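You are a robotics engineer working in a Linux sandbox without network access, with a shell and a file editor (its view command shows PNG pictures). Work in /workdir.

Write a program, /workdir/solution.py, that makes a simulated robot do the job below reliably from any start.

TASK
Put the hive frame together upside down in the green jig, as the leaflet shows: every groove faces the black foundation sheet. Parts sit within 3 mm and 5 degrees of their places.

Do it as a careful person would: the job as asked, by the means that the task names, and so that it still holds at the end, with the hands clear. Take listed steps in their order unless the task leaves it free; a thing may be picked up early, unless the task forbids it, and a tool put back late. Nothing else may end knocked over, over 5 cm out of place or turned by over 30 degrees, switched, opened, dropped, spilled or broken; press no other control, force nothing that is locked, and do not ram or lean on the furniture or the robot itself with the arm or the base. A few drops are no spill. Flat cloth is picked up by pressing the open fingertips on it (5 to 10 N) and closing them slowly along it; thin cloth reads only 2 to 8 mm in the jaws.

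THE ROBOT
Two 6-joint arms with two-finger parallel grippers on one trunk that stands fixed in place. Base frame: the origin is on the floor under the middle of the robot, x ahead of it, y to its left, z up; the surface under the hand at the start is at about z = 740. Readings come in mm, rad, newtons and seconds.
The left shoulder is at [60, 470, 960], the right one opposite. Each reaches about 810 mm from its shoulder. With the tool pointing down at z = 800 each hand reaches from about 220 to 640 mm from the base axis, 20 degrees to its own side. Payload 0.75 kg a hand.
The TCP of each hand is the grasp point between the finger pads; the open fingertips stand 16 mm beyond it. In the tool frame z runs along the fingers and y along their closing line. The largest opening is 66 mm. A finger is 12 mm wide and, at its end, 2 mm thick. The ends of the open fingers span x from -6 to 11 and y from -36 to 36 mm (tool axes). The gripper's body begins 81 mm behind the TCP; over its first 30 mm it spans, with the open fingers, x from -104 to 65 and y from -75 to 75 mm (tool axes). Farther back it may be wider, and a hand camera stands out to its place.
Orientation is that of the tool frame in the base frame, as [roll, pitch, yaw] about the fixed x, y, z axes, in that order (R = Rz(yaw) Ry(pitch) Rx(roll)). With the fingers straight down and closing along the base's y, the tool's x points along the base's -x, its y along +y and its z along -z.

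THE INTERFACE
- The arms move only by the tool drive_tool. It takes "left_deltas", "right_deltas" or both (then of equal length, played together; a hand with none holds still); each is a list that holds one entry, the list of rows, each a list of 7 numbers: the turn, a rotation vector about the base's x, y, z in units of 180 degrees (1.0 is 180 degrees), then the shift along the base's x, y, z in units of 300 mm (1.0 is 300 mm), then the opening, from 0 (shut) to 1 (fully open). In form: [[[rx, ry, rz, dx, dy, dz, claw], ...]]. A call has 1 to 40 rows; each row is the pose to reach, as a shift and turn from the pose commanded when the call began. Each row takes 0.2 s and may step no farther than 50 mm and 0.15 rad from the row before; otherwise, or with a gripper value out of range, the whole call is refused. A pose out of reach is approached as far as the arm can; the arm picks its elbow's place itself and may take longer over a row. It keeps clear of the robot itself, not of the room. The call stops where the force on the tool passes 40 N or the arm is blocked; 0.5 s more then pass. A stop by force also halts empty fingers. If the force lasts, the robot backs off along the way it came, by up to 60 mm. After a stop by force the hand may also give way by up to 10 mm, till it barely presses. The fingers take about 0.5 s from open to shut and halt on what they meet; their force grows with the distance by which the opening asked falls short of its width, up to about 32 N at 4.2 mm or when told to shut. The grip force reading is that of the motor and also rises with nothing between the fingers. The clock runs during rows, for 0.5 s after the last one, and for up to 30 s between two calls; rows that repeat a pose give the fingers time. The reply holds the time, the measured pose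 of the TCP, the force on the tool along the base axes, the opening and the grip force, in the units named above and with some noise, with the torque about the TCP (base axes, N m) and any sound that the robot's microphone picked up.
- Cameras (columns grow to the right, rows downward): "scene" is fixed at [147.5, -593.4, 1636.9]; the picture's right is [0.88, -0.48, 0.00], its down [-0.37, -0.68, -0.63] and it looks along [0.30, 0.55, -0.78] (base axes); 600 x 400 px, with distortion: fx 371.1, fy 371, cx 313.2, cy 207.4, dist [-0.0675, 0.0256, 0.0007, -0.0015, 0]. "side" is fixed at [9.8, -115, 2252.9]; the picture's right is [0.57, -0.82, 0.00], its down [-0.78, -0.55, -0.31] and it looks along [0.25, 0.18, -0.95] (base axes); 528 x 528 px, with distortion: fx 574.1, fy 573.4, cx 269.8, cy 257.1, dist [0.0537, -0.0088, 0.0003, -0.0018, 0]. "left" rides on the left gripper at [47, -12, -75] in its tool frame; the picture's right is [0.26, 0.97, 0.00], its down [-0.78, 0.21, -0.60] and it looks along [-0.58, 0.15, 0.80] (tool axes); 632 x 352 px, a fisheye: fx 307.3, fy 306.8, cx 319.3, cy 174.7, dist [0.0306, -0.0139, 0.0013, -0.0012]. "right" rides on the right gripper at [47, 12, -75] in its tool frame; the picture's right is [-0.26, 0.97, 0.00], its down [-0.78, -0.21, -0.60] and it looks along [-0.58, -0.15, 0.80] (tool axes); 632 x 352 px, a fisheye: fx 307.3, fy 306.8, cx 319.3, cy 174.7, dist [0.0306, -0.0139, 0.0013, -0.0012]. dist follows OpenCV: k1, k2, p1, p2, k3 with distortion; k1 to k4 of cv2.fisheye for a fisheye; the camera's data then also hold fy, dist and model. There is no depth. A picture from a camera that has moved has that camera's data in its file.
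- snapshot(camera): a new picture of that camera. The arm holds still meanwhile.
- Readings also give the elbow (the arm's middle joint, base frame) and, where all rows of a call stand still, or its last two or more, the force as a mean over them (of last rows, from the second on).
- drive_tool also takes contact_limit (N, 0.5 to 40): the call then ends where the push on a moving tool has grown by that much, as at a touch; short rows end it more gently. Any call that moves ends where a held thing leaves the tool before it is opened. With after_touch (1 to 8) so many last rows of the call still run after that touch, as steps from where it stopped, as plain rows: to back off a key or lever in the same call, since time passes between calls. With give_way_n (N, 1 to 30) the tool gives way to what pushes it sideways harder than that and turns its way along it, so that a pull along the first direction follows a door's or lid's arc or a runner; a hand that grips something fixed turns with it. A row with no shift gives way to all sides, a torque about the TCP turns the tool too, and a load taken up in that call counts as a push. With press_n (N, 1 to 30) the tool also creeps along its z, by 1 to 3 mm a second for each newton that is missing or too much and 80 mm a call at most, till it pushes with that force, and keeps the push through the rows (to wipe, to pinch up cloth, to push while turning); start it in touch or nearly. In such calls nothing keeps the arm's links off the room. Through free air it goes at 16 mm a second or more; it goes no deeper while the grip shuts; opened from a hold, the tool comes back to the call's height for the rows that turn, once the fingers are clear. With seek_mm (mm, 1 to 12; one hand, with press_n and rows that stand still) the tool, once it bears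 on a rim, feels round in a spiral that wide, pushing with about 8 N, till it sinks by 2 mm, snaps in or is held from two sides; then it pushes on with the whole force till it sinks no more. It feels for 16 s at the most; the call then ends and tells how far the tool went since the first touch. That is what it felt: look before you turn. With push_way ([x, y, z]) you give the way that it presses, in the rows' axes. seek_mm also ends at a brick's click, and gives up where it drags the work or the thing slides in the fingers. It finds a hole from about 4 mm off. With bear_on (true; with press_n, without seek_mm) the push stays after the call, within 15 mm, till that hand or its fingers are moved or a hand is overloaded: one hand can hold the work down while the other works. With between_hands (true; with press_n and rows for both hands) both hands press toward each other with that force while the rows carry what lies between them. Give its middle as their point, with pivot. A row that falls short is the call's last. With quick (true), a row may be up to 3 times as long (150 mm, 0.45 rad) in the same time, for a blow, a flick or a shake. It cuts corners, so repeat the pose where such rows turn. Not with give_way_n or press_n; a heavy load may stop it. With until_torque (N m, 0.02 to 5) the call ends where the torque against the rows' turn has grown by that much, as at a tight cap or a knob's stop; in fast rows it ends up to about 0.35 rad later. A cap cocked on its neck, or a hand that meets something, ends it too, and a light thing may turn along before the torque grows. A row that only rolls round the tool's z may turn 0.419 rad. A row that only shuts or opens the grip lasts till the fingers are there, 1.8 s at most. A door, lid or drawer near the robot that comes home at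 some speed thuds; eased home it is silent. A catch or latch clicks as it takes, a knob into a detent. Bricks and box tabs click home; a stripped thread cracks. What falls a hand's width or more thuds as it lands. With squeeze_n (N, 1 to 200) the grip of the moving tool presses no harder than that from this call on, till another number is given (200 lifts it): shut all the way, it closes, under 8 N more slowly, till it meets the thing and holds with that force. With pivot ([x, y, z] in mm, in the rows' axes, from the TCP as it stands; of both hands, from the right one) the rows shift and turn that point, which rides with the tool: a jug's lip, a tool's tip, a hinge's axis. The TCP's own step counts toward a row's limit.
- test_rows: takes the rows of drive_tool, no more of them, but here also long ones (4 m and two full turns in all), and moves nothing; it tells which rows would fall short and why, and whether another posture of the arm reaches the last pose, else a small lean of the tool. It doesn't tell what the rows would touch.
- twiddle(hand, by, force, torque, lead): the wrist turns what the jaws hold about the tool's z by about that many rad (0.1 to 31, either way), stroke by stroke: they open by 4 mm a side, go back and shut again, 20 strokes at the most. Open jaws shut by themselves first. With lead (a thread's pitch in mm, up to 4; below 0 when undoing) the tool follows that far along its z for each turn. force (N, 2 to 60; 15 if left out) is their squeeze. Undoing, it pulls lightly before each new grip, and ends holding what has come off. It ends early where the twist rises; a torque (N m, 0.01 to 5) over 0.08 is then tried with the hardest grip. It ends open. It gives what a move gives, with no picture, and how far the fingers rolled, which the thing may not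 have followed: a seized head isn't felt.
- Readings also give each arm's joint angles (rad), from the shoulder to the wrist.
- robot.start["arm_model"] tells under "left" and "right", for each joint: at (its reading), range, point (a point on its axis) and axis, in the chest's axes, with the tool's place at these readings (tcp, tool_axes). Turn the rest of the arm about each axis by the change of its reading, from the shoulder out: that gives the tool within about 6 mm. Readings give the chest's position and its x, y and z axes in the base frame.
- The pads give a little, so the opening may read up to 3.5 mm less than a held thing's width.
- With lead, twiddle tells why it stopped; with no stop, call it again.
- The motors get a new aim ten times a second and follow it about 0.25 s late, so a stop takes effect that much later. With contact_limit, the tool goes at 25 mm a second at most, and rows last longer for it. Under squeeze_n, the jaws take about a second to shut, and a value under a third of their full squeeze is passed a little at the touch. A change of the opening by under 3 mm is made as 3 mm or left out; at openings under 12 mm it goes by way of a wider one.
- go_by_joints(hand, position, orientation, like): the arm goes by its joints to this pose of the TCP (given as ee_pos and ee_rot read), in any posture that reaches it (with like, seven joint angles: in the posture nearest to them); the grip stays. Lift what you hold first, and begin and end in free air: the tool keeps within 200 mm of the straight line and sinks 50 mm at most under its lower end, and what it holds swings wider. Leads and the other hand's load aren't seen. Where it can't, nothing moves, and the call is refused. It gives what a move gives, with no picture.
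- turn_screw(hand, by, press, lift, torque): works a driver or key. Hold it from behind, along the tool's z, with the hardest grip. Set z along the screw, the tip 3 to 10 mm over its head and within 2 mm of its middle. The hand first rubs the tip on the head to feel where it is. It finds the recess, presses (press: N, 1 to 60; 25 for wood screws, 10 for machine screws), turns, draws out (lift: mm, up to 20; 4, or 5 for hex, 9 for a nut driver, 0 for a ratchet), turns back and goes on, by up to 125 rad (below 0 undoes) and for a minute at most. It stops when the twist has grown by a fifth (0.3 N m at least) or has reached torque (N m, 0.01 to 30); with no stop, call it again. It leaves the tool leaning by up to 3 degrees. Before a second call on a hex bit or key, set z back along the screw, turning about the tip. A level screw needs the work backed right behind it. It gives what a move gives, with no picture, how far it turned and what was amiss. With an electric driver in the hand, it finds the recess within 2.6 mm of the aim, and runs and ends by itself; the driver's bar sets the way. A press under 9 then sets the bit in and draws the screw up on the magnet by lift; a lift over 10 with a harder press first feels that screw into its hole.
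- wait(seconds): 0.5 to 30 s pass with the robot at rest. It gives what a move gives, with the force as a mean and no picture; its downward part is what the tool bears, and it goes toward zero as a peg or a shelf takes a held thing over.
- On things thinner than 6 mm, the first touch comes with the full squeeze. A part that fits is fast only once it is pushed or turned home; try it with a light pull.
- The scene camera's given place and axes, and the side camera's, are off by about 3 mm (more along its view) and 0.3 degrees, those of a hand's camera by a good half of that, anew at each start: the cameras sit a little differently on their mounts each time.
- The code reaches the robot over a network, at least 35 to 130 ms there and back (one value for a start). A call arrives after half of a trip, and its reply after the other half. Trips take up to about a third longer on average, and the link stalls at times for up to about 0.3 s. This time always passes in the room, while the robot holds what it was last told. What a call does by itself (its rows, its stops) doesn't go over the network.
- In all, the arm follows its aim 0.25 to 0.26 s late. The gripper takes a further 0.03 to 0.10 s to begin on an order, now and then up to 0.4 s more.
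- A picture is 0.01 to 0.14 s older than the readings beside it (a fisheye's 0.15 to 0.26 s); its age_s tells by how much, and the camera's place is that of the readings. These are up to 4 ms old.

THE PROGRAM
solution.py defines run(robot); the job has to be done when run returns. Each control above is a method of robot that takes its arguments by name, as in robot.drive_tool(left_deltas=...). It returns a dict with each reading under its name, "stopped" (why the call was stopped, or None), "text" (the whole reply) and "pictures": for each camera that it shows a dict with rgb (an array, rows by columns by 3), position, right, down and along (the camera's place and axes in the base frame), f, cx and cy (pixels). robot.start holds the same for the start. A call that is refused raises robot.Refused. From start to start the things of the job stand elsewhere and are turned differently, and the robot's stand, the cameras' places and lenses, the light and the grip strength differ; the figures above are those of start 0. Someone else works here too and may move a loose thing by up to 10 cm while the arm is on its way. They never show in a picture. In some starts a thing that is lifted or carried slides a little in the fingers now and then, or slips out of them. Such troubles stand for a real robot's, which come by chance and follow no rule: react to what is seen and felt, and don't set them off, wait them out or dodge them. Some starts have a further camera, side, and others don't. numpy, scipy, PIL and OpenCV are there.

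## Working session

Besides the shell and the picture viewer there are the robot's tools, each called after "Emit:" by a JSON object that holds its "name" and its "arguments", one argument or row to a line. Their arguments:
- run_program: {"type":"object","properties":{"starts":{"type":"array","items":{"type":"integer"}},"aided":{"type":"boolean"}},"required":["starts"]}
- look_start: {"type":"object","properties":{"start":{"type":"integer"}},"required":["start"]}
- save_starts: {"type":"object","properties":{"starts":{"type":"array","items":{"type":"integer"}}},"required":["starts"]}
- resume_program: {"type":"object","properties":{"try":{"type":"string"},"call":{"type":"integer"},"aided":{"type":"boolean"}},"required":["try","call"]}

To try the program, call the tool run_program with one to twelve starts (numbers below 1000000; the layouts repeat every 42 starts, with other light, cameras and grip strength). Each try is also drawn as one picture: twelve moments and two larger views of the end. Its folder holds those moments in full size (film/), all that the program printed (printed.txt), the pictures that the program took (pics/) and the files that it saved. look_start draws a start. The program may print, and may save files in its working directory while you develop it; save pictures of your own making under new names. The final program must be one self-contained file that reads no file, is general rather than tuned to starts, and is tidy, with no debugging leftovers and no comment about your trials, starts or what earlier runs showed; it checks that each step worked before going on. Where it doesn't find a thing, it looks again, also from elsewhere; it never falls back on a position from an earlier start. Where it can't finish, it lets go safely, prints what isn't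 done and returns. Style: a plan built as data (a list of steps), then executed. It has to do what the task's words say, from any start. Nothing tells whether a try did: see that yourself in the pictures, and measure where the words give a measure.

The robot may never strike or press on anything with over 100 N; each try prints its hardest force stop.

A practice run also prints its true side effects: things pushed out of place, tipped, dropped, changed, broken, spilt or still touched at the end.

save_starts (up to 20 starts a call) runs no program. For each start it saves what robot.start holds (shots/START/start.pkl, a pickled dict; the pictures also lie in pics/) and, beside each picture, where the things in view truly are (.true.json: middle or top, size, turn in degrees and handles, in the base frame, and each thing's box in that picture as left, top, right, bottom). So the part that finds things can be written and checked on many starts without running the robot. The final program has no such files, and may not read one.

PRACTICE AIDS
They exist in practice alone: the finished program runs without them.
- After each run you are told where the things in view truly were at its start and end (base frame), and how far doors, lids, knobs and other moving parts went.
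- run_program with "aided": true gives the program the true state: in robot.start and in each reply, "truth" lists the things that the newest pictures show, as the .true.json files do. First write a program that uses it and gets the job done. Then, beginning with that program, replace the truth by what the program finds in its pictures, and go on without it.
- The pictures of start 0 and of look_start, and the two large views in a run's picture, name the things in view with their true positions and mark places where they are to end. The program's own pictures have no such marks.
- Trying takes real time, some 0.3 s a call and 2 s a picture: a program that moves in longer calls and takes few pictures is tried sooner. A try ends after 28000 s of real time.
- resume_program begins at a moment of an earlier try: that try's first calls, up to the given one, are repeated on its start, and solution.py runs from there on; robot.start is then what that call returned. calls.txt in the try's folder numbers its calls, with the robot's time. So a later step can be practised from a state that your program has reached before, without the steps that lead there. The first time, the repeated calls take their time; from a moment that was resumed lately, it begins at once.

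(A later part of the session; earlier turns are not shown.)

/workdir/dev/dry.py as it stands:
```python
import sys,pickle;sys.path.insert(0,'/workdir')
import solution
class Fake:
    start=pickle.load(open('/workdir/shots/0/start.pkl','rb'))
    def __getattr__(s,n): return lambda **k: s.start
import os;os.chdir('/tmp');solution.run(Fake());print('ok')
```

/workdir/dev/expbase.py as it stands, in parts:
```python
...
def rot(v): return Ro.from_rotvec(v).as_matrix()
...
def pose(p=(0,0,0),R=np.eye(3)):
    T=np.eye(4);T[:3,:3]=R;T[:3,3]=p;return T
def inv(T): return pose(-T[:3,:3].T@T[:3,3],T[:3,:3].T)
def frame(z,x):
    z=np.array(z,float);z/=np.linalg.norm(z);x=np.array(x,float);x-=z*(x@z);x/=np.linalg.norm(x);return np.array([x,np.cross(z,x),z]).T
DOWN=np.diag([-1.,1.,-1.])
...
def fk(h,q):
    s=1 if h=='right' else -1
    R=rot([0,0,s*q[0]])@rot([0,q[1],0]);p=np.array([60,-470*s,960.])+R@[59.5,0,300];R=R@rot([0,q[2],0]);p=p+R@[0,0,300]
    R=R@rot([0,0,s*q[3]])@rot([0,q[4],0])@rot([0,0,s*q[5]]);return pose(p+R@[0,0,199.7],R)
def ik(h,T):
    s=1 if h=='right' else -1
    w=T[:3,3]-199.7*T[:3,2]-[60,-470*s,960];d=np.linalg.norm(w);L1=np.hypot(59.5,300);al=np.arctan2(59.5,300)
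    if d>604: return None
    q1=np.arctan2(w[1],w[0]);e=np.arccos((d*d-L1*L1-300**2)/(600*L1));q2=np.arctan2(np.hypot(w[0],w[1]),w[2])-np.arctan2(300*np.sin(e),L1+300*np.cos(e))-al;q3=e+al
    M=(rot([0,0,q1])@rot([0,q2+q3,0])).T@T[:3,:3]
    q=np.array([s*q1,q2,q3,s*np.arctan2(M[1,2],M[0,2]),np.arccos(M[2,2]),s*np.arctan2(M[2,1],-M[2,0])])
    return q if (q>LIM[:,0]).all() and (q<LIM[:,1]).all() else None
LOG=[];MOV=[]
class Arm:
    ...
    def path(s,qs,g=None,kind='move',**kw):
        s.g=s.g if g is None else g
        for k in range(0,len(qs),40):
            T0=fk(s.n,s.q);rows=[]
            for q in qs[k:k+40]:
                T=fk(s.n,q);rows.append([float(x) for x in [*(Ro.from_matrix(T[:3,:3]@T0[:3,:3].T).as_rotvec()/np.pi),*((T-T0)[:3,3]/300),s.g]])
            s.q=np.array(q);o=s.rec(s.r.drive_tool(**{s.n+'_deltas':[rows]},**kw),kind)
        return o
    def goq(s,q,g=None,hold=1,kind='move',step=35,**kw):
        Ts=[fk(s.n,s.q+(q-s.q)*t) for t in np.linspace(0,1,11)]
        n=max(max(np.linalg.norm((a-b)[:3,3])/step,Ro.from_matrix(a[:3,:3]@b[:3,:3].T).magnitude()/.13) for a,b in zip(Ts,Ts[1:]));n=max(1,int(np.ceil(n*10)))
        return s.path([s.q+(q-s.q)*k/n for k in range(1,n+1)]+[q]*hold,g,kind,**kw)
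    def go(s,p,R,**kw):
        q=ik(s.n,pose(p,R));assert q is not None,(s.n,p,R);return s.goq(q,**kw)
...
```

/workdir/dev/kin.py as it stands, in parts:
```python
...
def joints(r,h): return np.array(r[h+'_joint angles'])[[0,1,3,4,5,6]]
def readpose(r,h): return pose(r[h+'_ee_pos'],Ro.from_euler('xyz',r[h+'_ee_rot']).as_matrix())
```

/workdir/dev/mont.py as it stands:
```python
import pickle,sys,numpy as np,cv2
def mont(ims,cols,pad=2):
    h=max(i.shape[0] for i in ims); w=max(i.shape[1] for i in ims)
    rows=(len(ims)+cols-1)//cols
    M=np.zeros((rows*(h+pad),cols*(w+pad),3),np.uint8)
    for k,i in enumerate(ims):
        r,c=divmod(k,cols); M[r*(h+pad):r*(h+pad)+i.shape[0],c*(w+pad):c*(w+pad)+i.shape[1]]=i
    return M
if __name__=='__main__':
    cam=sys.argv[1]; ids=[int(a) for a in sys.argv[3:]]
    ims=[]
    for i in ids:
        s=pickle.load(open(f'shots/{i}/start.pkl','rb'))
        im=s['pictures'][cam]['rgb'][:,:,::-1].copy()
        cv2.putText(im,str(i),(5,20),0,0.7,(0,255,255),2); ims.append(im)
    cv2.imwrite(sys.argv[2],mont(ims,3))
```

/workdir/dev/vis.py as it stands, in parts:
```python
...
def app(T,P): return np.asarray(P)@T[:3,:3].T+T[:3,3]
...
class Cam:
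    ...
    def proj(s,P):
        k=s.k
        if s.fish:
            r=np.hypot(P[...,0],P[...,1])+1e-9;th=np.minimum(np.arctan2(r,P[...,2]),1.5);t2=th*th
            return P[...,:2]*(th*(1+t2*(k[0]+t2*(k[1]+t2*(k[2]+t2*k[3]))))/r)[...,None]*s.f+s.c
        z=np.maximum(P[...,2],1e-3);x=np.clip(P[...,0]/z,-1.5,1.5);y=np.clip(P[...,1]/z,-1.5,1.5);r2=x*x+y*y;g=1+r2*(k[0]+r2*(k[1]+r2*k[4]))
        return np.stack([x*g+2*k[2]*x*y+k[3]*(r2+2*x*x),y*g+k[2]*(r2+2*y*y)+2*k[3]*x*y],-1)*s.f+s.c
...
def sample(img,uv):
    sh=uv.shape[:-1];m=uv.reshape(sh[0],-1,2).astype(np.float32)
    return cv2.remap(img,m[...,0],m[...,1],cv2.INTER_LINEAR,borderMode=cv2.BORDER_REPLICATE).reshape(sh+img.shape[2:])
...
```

View /workdir/view/a.png

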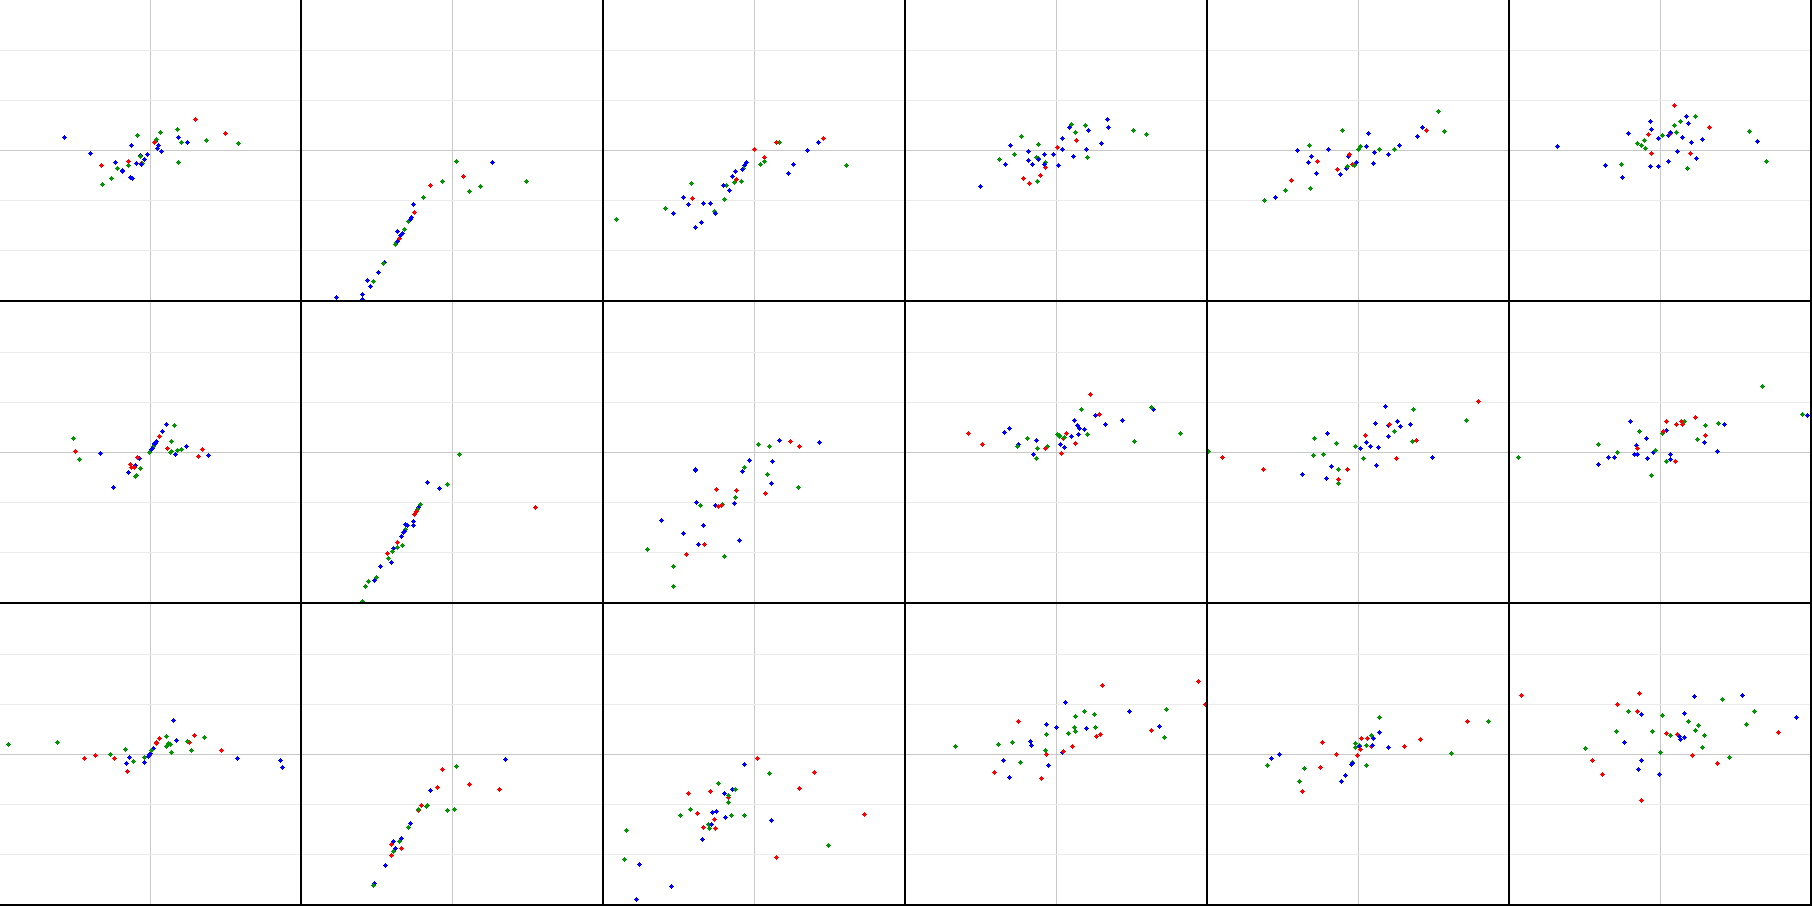

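```bash
cd /workdir; cat > dev/g1.py <<'E'
import sys;sys.path.insert(0,'dev')
from vis import *
from expbase import fk
from kin import joints,readpose
from mont import mont
import pickle
CAL=dict(right=np.array([0.78,-0.05,0.62,-1.55,-1.49,0.61,0.17,-0.09,0.,-0.95,0.9,-1.02]),left=np.array([1.32,0.08,-0.33,-3.05,-0.07,2.25,-0.12,-0.01,-0.02,-1.18,-0.16,0.6]))
def truetool(r,h): return fk(h,joints(r,h)+np.radians(CAL[h][:6]))
def truecam(e,cam):
    h=e['cam'];r=e['read'];return truetool(r,h)@pose(CAL[h][9:],rot(np.radians(CAL[h][6:9])))@inv(readpose(r,h))@cam.T
if __name__=='__main__':
  L=pickle.load(open('runs/007_start0/log.pkl','rb'));ims=[]
  for e in L:
    cam=Cam(e['pic']);T=inv(truecam(e,cam))@truetool(e['read'],'left');o=inv(T)[:3,3];az=np.degrees(np.arctan2(o[1],o[0]));print(e['tag'],o.round(),round(az))
    k=int(round(az/90))
    if abs(az-90*k)>21: continue
    s=2.2;a,z=np.meshgrid(np.arange(-140,110,1/s),np.arange(-210,30,1/s))
    P=np.stack([a*(k%2),a*(1-k%2),z],-1);im=sample(cam.rgb[:,:,::-1].astype(np.float32),cam.proj(app(T,P)));im=(np.clip(im/170,0,1)**.7*255).astype(np.uint8)
    for g in range(-200,110,20):
        cv2.line(im,(int((g+140)*s),0),(int((g+140)*s),999),(0,0,255) if g==0 else (255,200,100),1);cv2.line(im,(0,int((g+210)*s)),(999,int((g+210)*s)),(0,0,255) if g==0 else (255,200,100),1)
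    cv2.putText(im,f"{e['tag']} {'xy'[1-k%2]} {o.round()}",(5,20),0,.6,(0,255,255),2);ims.append(im)
  cv2.imwrite('view/a.png',mont(ims,3))
E
python3 dev/g1.py
```

```text
grip-2.9 [-382.  136.   55.] 160
grip-2.2 [-378. -148.   55.] -159
grip-1.4 [-185. -361.   55.] -117
grip-0.7 [ 103. -392.   56.] -75
grip0.0 [ 335. -228.   55.] -34
grip0.7 [402.  54.  55.] 8
grip1.5 [267. 305.  54.] 49
grip2.2 [ -4. 406.  55.] 91
grip2.9 [-271.  303.   54.] 132
near2.9 [-154.  196.   54.] 128
near2.2 [ 11. 250.  54.] 87
near1.4 [174. 180.  54.] 46
near0.7 [250.  17.  55.] 4
near-0.0 [ 201. -150.   56.] -37
near-0.7 [  49. -246.   55.] -79
near-1.5 [-126. -218.   54.] -120
near-2.2 [-240.  -79.   54.] -162
near-2.9 [-232.   99.   54.] 157
```

View /workdir/view/a.png

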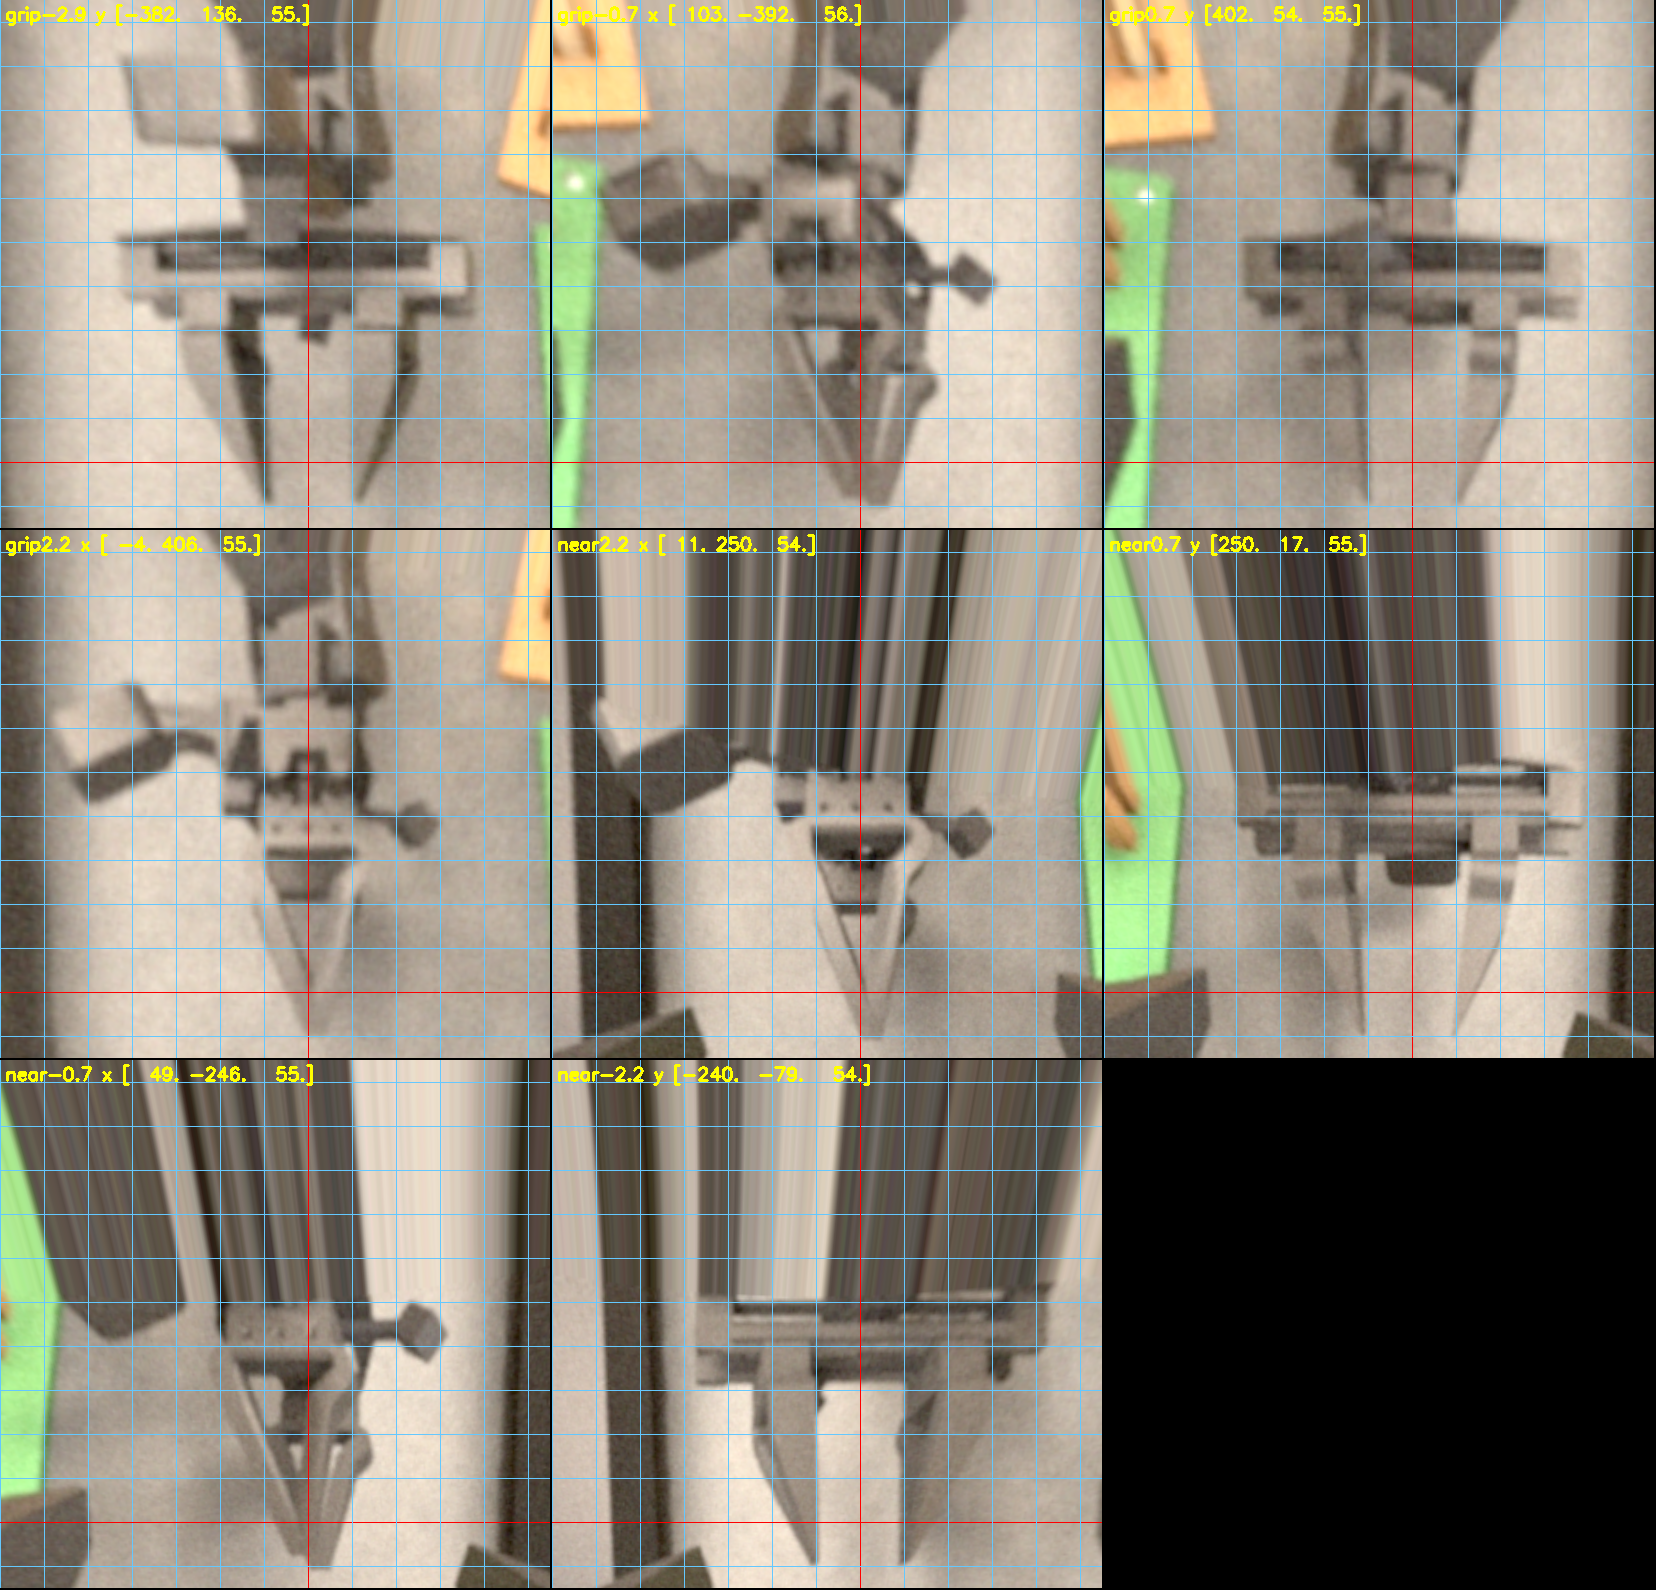

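```bash
cd /workdir; cat > dev/exp4.py <<'E'
def run(robot):
    try:
        L=Arm(robot,'left');R=Arm(robot,'right')
        R.go([330,-200,1050],DOWN)
        R.go([500,-70,960],frame([0,1,-.8],[0,1,1]));q0=R.q.copy()
        for k in range(8): R.goq(q0,hold=0,kind='zero')
        for k in range(3): R.goq(q0,hold=5,kind='zero5')
        q=q0.copy()
        for j,st in((0,.0015),(1,.003),(4,.002)):
            for s in [1]*10+[-1]*14:
                q[j]+=s*st;R.goq(q.copy(),hold=0,kind=f'ramp{j}')
    finally:
        pickle.dump(LOG,open('log.pkl','wb'));pickle.dump(MOV,open('mov.pkl','wb'))
E
cat dev/expbase.py dev/exp4.py > solution.py; python3 dev/dry.py
```

```text
ok
```

Emit:
{"name": "run_program", "arguments": {
  "starts": [0],
  "aided": true
}}

```text
start 0: the program ran to its end; ended at 73 s after 87 calls; force stops 0; side effects: none; picture: runs/008_start0/film.png
truly, at the start (base frame, mm): frame top bar middle [455.0, -320.0, 769.0], turned -102.0 degrees; frame end bar middle [540.0, 299.0, 829.0], turned -106.0 degrees; frame end bar middle [512.0, 203.0, 829.0], turned -106.0 degrees; foundation sheet middle [588.0, 233.0, 820.0], turned -106.0 degrees; frame bottom bar middle [513.0, -332.0, 765.0], turned -102.0 degrees; bar rest middle [484.0, -326.0, 750.0], turned -102.0 degrees
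truly, at the end (base frame, mm): frame top bar middle [455.0, -320.0, 769.0], turned -102.0 degrees; frame end bar middle [540.0, 299.0, 829.0], turned -106.0 degrees; frame end bar middle [512.0, 203.0, 829.0], turned -106.0 degrees; foundation sheet middle [588.0, 233.0, 820.0], turned -106.0 degrees; frame bottom bar middle [513.0, -332.0, 765.0], turned -102.0 degrees; bar rest middle [484.0, -326.0, 750.0], turned -102.0 degrees; hive frame leaflet middle [797.0, 43.0, 873.0], turned -83.0 degrees; frame parts rack middle [555.0, 243.0, 761.0], turned -106.0 degrees
```

```bash
cd /workdir; cat > dev/f3.py <<'E'
import sys;sys.path.insert(0,'dev')
from expbase import *
from kin import joints,readpose
np.set_printoptions(precision=1,suppress=True,linewidth=200)
M=pickle.load(open(sys.argv[1],'rb'));m0=M[3]
for i,m in enumerate(M[3:]):
    h=m['h'];r=m['read'];q=joints(r,h)
    print(m['kind'],np.round((m['q']-m0['q'])*1000).astype(int),np.round((q-joints(m0['read'],h))*1000).astype(int),readpose(r,h)[:3,3]-readpose(m0['read'],h)[:3,3],np.round(r[h+'_wrist_force']).astype(int))
E
python3 dev/f3.py $(ls -d runs/*|tail -1)/mov.pkl
```

```text
move [0 0 0 0 0 0] [0 0 0 0 0 0] [0. 0. 0.] [-11  -6   0]
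zero [0 0 0 0 0 0] [ 0  0 -2  0  0  0] [0.1 0.1 0.1] [-11  -6   1]
zero [0 0 0 0 0 0] [ 0  0 -2  0  0  0] [0.3 0.2 0.2] [-10  -5   1]
zero [0 0 0 0 0 0] [ 0  0 -2  0  0  0] [0.4 0.2 0.2] [-10  -5   1]
zero [0 0 0 0 0 0] [-2  0 -4  0  0  0] [0.5 0.3 0.3] [-9 -4  0]
zero [0 0 0 0 0 0] [-2  0 -4  0  0  0] [0.5 0.4 0.1] [-9 -5  0]
zero [0 0 0 0 0 0] [-2  2 -4  0  0  0] [0.6 0.4 0.2] [-9 -4  1]
zero [0 0 0 0 0 0] [-2  2 -4  0  0  0] [0.7 0.5 0.2] [-8 -4  2]
zero [0 0 0 0 0 0] [-2  2 -4  0 -2  0] [0.8 0.5 0.2] [-8 -4  1]
zero5 [0 0 0 0 0 0] [-2  2 -5  0 -2  0] [1.  0.6 0.2] [-7 -4  1]
zero5 [0 0 0 0 0 0] [-2  2 -5  2 -2  0] [1.  0.4 0.4] [-6 -4  1]
zero5 [0 0 0 0 0 0] [-2  2 -7  2 -2  0] [1.1 0.5 0.3] [-6 -3  1]
ramp0 [1 0 0 0 0 0] [-2  3 -7  2 -2  0] [1.2 0.5 0.3] [-3 -2  2]
ramp0 [3 0 0 0 0 0] [-2  3 -7  2 -2  2] [1.2 0.5 0.3] [ 0 -1  1]
ramp0 [4 0 0 0 0 0] [-2  3 -7  2 -3  2] [1.5 0.6 0.2] [3 2 2]
ramp0 [6 0 0 0 0 0] [ 2  3 -5  2 -5  2] [ 1.2  1.9 -0.1] [4 1 2]
ramp0 [7 0 0 0 0 0] [ 3  3 -5  2 -7  4] [ 0.8  2.8 -0.1] [3 1 3]
ramp0 [9 0 0 0 0 0] [ 5  3 -5  2 -9  4] [-0.2  3.8  0. ] [4 2 2]
ramp0 [10  0  0  0  0  0] [ 5  3 -5  2  0  4] [-1.7  3.9 -0.3] [-8 -5 -1]
ramp0 [12  0  0  0  0  0] [ 5  3 -5  2  0  6] [-1.7  4.1 -0.2] [-10  -6   0]
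ramp0 [13  0  0  0  0  0] [ 9  3 -5  2  0  6] [-3.1  5.1 -0.1] [-5 -2  1]
ramp0 [15  0  0  0  0  0] [12  3 -5  2  0  7] [-4.1  6.4 -0.2] [-2 -2  1]
ramp0 [13  0  0  0  0  0] [12  3 -7  2  0  7] [-4.1  6.5 -0.2] [-5 -4  0]
ramp0 [12  0  0  0  0  0] [12  3 -7  2  0  7] [-4.   6.6 -0.2] [-9 -4  1]
ramp0 [10  0  0  0  0  0] [12  3 -7  2  0  7] [-3.9  6.5 -0.1] [-8 -4  0]
ramp0 [9 0 0 0 0 0] [12  3 -7  2  0  7] [-3.8  6.5 -0.1] [-8 -3  0]
ramp0 [7 0 0 0 0 0] [10  3 -7  0  2 13] [-3.7  5.7 -0.4] [-7 -4  0]
ramp0 [6 0 0 0 0 0] [ 9  3 -9  0  2 13] [-2.5  4.9 -0.2] [-9 -4  0]
ramp0 [4 0 0 0 0 0] [ 7  5 -9  0  2 13] [-1.9  3.9 -0.2] [-9 -4  1]
ramp0 [3 0 0 0 0 0] [ 3  5 -9  4 -2  7] [-0.3  3.6  0.4] [1 0 2]
ramp0 [1 0 0 0 0 0] [ 3  5 -9  5 -2  4] [0.1 3.2 0.5] [3 1 2]
ramp0 [0 0 0 0 0 0] [ 2  5 -9  5 -2  4] [0.7 2.6 0.3] [1 1 2]
ramp0 [-1  0  0  0  0  0] [ 0  5 -9  5 -3  4] [1.2 2.2 0.3] [3 1 1]
ramp0 [-3  0  0  0  0  0] [-2  5 -9  5 -3  6] [1.9 1.2 0.1] [-2 -1  0]
ramp0 [-4  0  0  0  0  0] [-2  5 -9  5 -3  6] [2.  1.1 0.1] [-3 -2  0]
ramp0 [-6  0  0  0  0  0] [-2  5 -9  5 -3  6] [2.4 0.7 0.1] [-2 -1  0]
ramp1 [-6  3  0  0  0  0] [-4  5 -9  5 -3  4] [3.1 0.  0. ] [-2  0  1]
ramp1 [-6  6  0  0  0  0] [-4  5 -7  5 -3 -1] [ 3.1  0.  -0.1] [3 1 4]
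ramp1 [-6  9  0  0  0  0] [-4  5 -7  5 -3  7] [ 3.1 -0.1 -0.3] [-2 -1  3]
ramp1 [-6 12  0  0  0  0] [-5  7 -7  5 -3  6] [ 3.   0.  -0.8] [0 0 4]
ramp1 [-6 15  0  0  0  0] [-5 10 -7  5 -5  0] [ 3.4 -0.1 -3.1] [1 1 4]
ramp1 [-6 18  0  0  0  0] [-5 12 -7  5 -7  0] [ 3.6 -0.3 -4.4] [2 1 4]
ramp1 [-6 21  0  0  0  0] [ -5  12   0   9 -10  -5] [ 2.8 -0.6 -6.5] [1 0 4]
ramp1 [-6 24  0  0  0  0] [ -5  17   0   2 -10   9] [  3.   -1.7 -10.3] [-8 -4  1]
ramp1 [-6 27  0  0  0  0] [ -5  19   0   2 -10   9] [  3.1  -1.8 -11.5] [-6 -3  2]
ramp1 [-6 30  0  0  0  0] [ -5  23   0   4 -10   4] [  3.2  -1.5 -13. ] [-6 -2  2]
ramp1 [-6 27  0  0  0  0] [-5 24  0  7 -7  2] [  2.8  -1.4 -13.9] [-8 -3  1]
ramp1 [-6 24  0  0  0  0] [-5 24  0  5 -5  2] [  2.6  -1.6 -14.1] [-8 -3 -1]
ramp1 [-6 21  0  0  0  0] [-5 24  0  4 -3  6] [  2.3  -2.  -14.4] [-6 -3 -1]
ramp1 [-6 18  0  0  0  0] [-5 24 -5 -2  0 13] [  2.2  -1.7 -13.1] [-9 -4 -1]
ramp1 [-6 15  0  0  0  0] [-5 24 -5  2  0  2] [  2.2  -1.3 -12.6] [ 0  0 -1]
ramp1 [-6 12  0  0  0  0] [-5 24 -5  4  0  2] [  2.4  -1.3 -12.8] [4 2 0]
ramp1 [-6  9  0  0  0  0] [-5 24 -5  4  0  6] [  2.4  -1.3 -12.7] [-5 -2 -2]
ramp1 [-6  6  0  0  0  0] [-7 24 -4  4 -3  6] [  3.3  -1.5 -12.8] [13  7 -2]
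ramp1 [-6  3  0  0  0  0] [-7 24 -4  4 -3  6] [  3.3  -1.5 -12.7] [ 8  4 -3]
ramp1 [-6  0  0  0  0  0] [-7 24 -5 -2 -3 13] [  3.1  -2.1 -13.1] [ 1  0 -6]
ramp1 [-6 -3  0  0  0  0] [-7 24 -5 -5 -3 13] [  3.1  -2.3 -13.1] [ 2  2 -6]
ramp1 [-6 -6  0  0  0  0] [-7 21 -5  4 -3  0] [  3.5  -1.6 -10.1] [13  8 -4]
ramp1 [-6 -9  0  0  0  0] [-7 17 -5  4 -3  0] [ 3.6 -1.5 -8.7] [10  6 -5]
ramp1 [ -6 -12   0   0   0   0] [-7 16 -5  4 -3  4] [ 3.5 -1.6 -7.9] [ 8  5 -5]
ramp4 [ -6 -12   0   0   2   0] [-7 16 -5  2 -3  6] [ 3.5 -1.6 -7.6] [ 7  4 -5]
ramp4 [ -6 -12   0   0   4   0] [-7 14 -5  2 -3  7] [ 3.6 -1.6 -6.4] [ 9  4 -5]
ramp4 [ -6 -12   0   0   6   0] [-7 12 -5  2 -3  7] [ 3.5 -1.6 -5.9] [13  7 -4]
ramp4 [ -6 -12   0   0   8   0] [-7 12 -5  2 -3  7] [ 3.5 -1.8 -5.7] [13  6 -4]
ramp4 [ -6 -12   0   0  10   0] [-7 12 -5  2  4  6] [ 1.9 -1.7 -5.4] [ 6  4 -4]
ramp4 [ -6 -12   0   0  12   0] [-7 10 -5  2  4  4] [ 1.8 -1.8 -5.2] [12  6 -3]
ramp4 [ -6 -12   0   0  14   0] [-7 10 -4  2  4  4] [ 1.8 -1.8 -5. ] [11  7 -3]
ramp4 [ -6 -12   0   0  16   0] [-7 10 -4  2  4  4] [ 1.7 -1.8 -4.9] [11  7 -3]
ramp4 [ -6 -12   0   0  18   0] [-7 10 -4  2  4  4] [ 1.7 -1.9 -4.8] [14  8 -3]
ramp4 [ -6 -12   0   0  20   0] [-7  9 -4  4 18  4] [-1.1 -1.7 -4.3] [ 3  2 -4]
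ramp4 [ -6 -12   0   0  18   0] [-7  9 -4  4 18  4] [-1.  -1.7 -4.1] [ 2  1 -4]
ramp4 [ -6 -12   0   0  16   0] [-7  9 -4  4 18  4] [-0.9 -1.7 -3.8] [ 1  1 -4]
ramp4 [ -6 -12   0   0  14   0] [-7  9 -4  0 11  6] [ 0.7 -2.1 -3.7] [ 7  2 -3]
ramp4 [ -6 -12   0   0  12   0] [-7  9 -4 -2 11  9] [ 0.8 -2.3 -3.7] [-1 -1 -3]
ramp4 [ -6 -12   0   0  10   0] [-7  9 -5 -2 11  9] [ 0.9 -2.3 -3.5] [-4 -1 -5]
ramp4 [ -6 -12   0   0   8   0] [-7  7 -5 -2 11  9] [ 1.  -2.2 -3.2] [-2 -1 -4]
ramp4 [ -6 -12   0   0   6   0] [-7  7 -5  7  4  0] [ 2.3 -1.  -2.2] [11  5  0]
ramp4 [ -6 -12   0   0   4   0] [-7  7 -5  7  4  0] [ 2.3 -1.  -2. ] [ 7  3 -2]
ramp4 [ -6 -12   0   0   2   0] [-7  7 -5  7  4  0] [ 2.3 -1.  -1.9] [ 8  3 -2]
ramp4 [ -6 -12   0   0   0   0] [-7  7 -5  7  4  0] [ 2.3 -1.  -1.8] [ 3  2 -3]
ramp4 [ -6 -12   0   0  -2   0] [-7  7 -5  7 -5  0] [ 4.2 -1.3 -1.3] [ 6  3 -2]
ramp4 [ -6 -12   0   0  -4   0] [-7  7 -5  7 -5  0] [ 4.2 -1.3 -1.2] [ 7  3 -2]
ramp4 [ -6 -12   0   0  -6   0] [-7  5 -5  7 -7  0] [ 4.2 -1.4 -1.1] [ 7  4 -2]
ramp4 [ -6 -12   0   0  -8   0] [ -7   5  -4   9 -12  -1] [ 5.2 -1.3 -1.3] [12  6 -1]
```

```bash
cd /workdir; cat > dev/f4.py <<'E'
import sys;sys.path.insert(0,'dev')
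from expbase import *
from kin import joints,readpose
np.set_printoptions(precision=2,suppress=True,linewidth=200)
def hyp(T,name):
    R=Ro.from_matrix(T[:3,:3]);p=T[:3,3]
    k,v,pr=name
    if k=='rpy': R=Ro.from_euler('xyz',np.round(R.as_euler('xyz')/v)*v)
    if k=='quat': R=Ro.from_quat(np.round(R.as_quat()/v)*v)
    if k=='rv': R=Ro.from_rotvec(np.round(R.as_rotvec()/v)*v)
    if pr: p=np.round(p/pr)*pr
    return pose(p,R.as_matrix())
for f in('runs/007_start0/mov.pkl','runs/008_start0/mov.pkl'):
  M=pickle.load(open(f,'rb'))
  for name in [('none',0,0),('rpy',.01,0),('rpy',.01,1),('rpy',np.radians(1),0),('rpy',np.radians(.5),0),('quat',.01,0),('quat',.005,0),('rv',.01,0)]:
    X=[];Y=[];G=[];g=0;prev=None
    for i,m in enumerate(M):
        h=m['h'];q=joints(m['read'],h);qc=ik(h,hyp(fk(h,m['q']),name))
        if m['kind']=='move': g=i
        if m['kind'][:4] in('test','ramp') and qc is not None: X.append(qc-prev);Y.append(qc-q);G.append(g)
        prev=q
    X,Y,G=np.array(X)*1e3,np.array(Y)*1e3,np.array(G);res=[]
    for j in range(6):
        r=[]
        for g in set(G):
            x,y=X[G==g,j],Y[G==g,j];best=None
            for lo in np.arange(-40,8,1.):
                for hi in np.arange(lo,12,1.):
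                    e=y-np.clip(x,lo,hi)
                    if best is None or (e**2).sum()<(best**2).sum(): best=e
            r+=list(best)
        res.append(np.sqrt(np.mean(np.square(r))))
    print(name,np.array(res))
E
python3 dev/f4.py
```

```text
('none', 0, 0) [1.94 1.84 4.6  2.66 2.83 3.87]
('rpy', 0.01, 0) [2.18 2.3  5.7  3.6  4.86 5.25]
('rpy', 0.01, 1) [2.24 2.39 6.26 3.69 4.82 5.52]
('rpy', np.float64(0.017453292519943295), 0) [2.26 3.06 6.99 5.69 7.59 6.34]
('rpy', np.float64(0.008726646259971648), 0) [2.06 2.64 5.81 3.86 4.73 5.03]
('quat', 0.01, 0) [2.33 2.24 7.17 6.83 6.42 7.76]
('quat', 0.005, 0) [2.18 1.99 5.43 4.11 4.42 5.59]
('rv', 0.01, 0) [2.06 2.13 5.16 4.02 4.22 5.11]
('none', 0, 0) [0.66 0.76 1.14 2.   2.14 3.1 ]
('rpy', 0.01, 0) [0.78 0.98 1.15 2.08 2.91 3.47]
('rpy', 0.01, 1) [0.71 1.04 1.15 2.03 2.93 3.3 ]
('rpy', np.float64(0.017453292519943295), 0) [0.87 1.06 1.15 2.85 2.82 3.49]
('rpy', np.float64(0.008726646259971648), 0) [0.73 0.87 1.15 2.14 2.94 3.46]
('quat', 0.01, 0) [0.8  0.81 1.14 4.16 3.27 4.94]
('quat', 0.005, 0) [0.78 0.89 1.11 2.25 2.62 3.35]
('rv', 0.01, 0) [0.67 1.11 1.15 2.2  2.7  3.23]<sys>:0: UserWarning: Gimbal lock detected. Setting third angle to zero since it is not possible to uniquely determine all angles.
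```

```bash
cd /workdir; ls; ls dev runs view; wc -l dev/*.py
```

```text
dev
pics
runs
shots
solution.py
start0
view
dev:
b0.pkl
b1.pkl
b1.py
bundle.py
dry.py
exp1.py
exp3.py
exp4.py
expbase.py
f1.py
f2.py
f3.py
f4.py
g1.py
jigdist.py
jigs.pkl
k1.py
kin.py
mask0.pkl
mkmask.py
models.py
mont.py
showlog.py
summ.py
t.py
vis.py

runs:
004_start3
005_start0
006_start0
007_start0
008_start0

view:
a.png
b.png
   12 dev/b1.py
   67 dev/bundle.py
    6 dev/dry.py
   55 dev/exp1.py
   22 dev/exp3.py
   13 dev/exp4.py
   53 dev/expbase.py
   12 dev/f1.py
   20 dev/f2.py
    8 dev/f3.py
   33 dev/f4.py
   22 dev/g1.py
   23 dev/jigdist.py
   22 dev/k1.py
   23 dev/kin.py
    8 dev/mkmask.py
   48 dev/models.py
   16 dev/mont.py
   11 dev/showlog.py
   10 dev/summ.py
   13 dev/t.py
  160 dev/vis.py
  657 total
```

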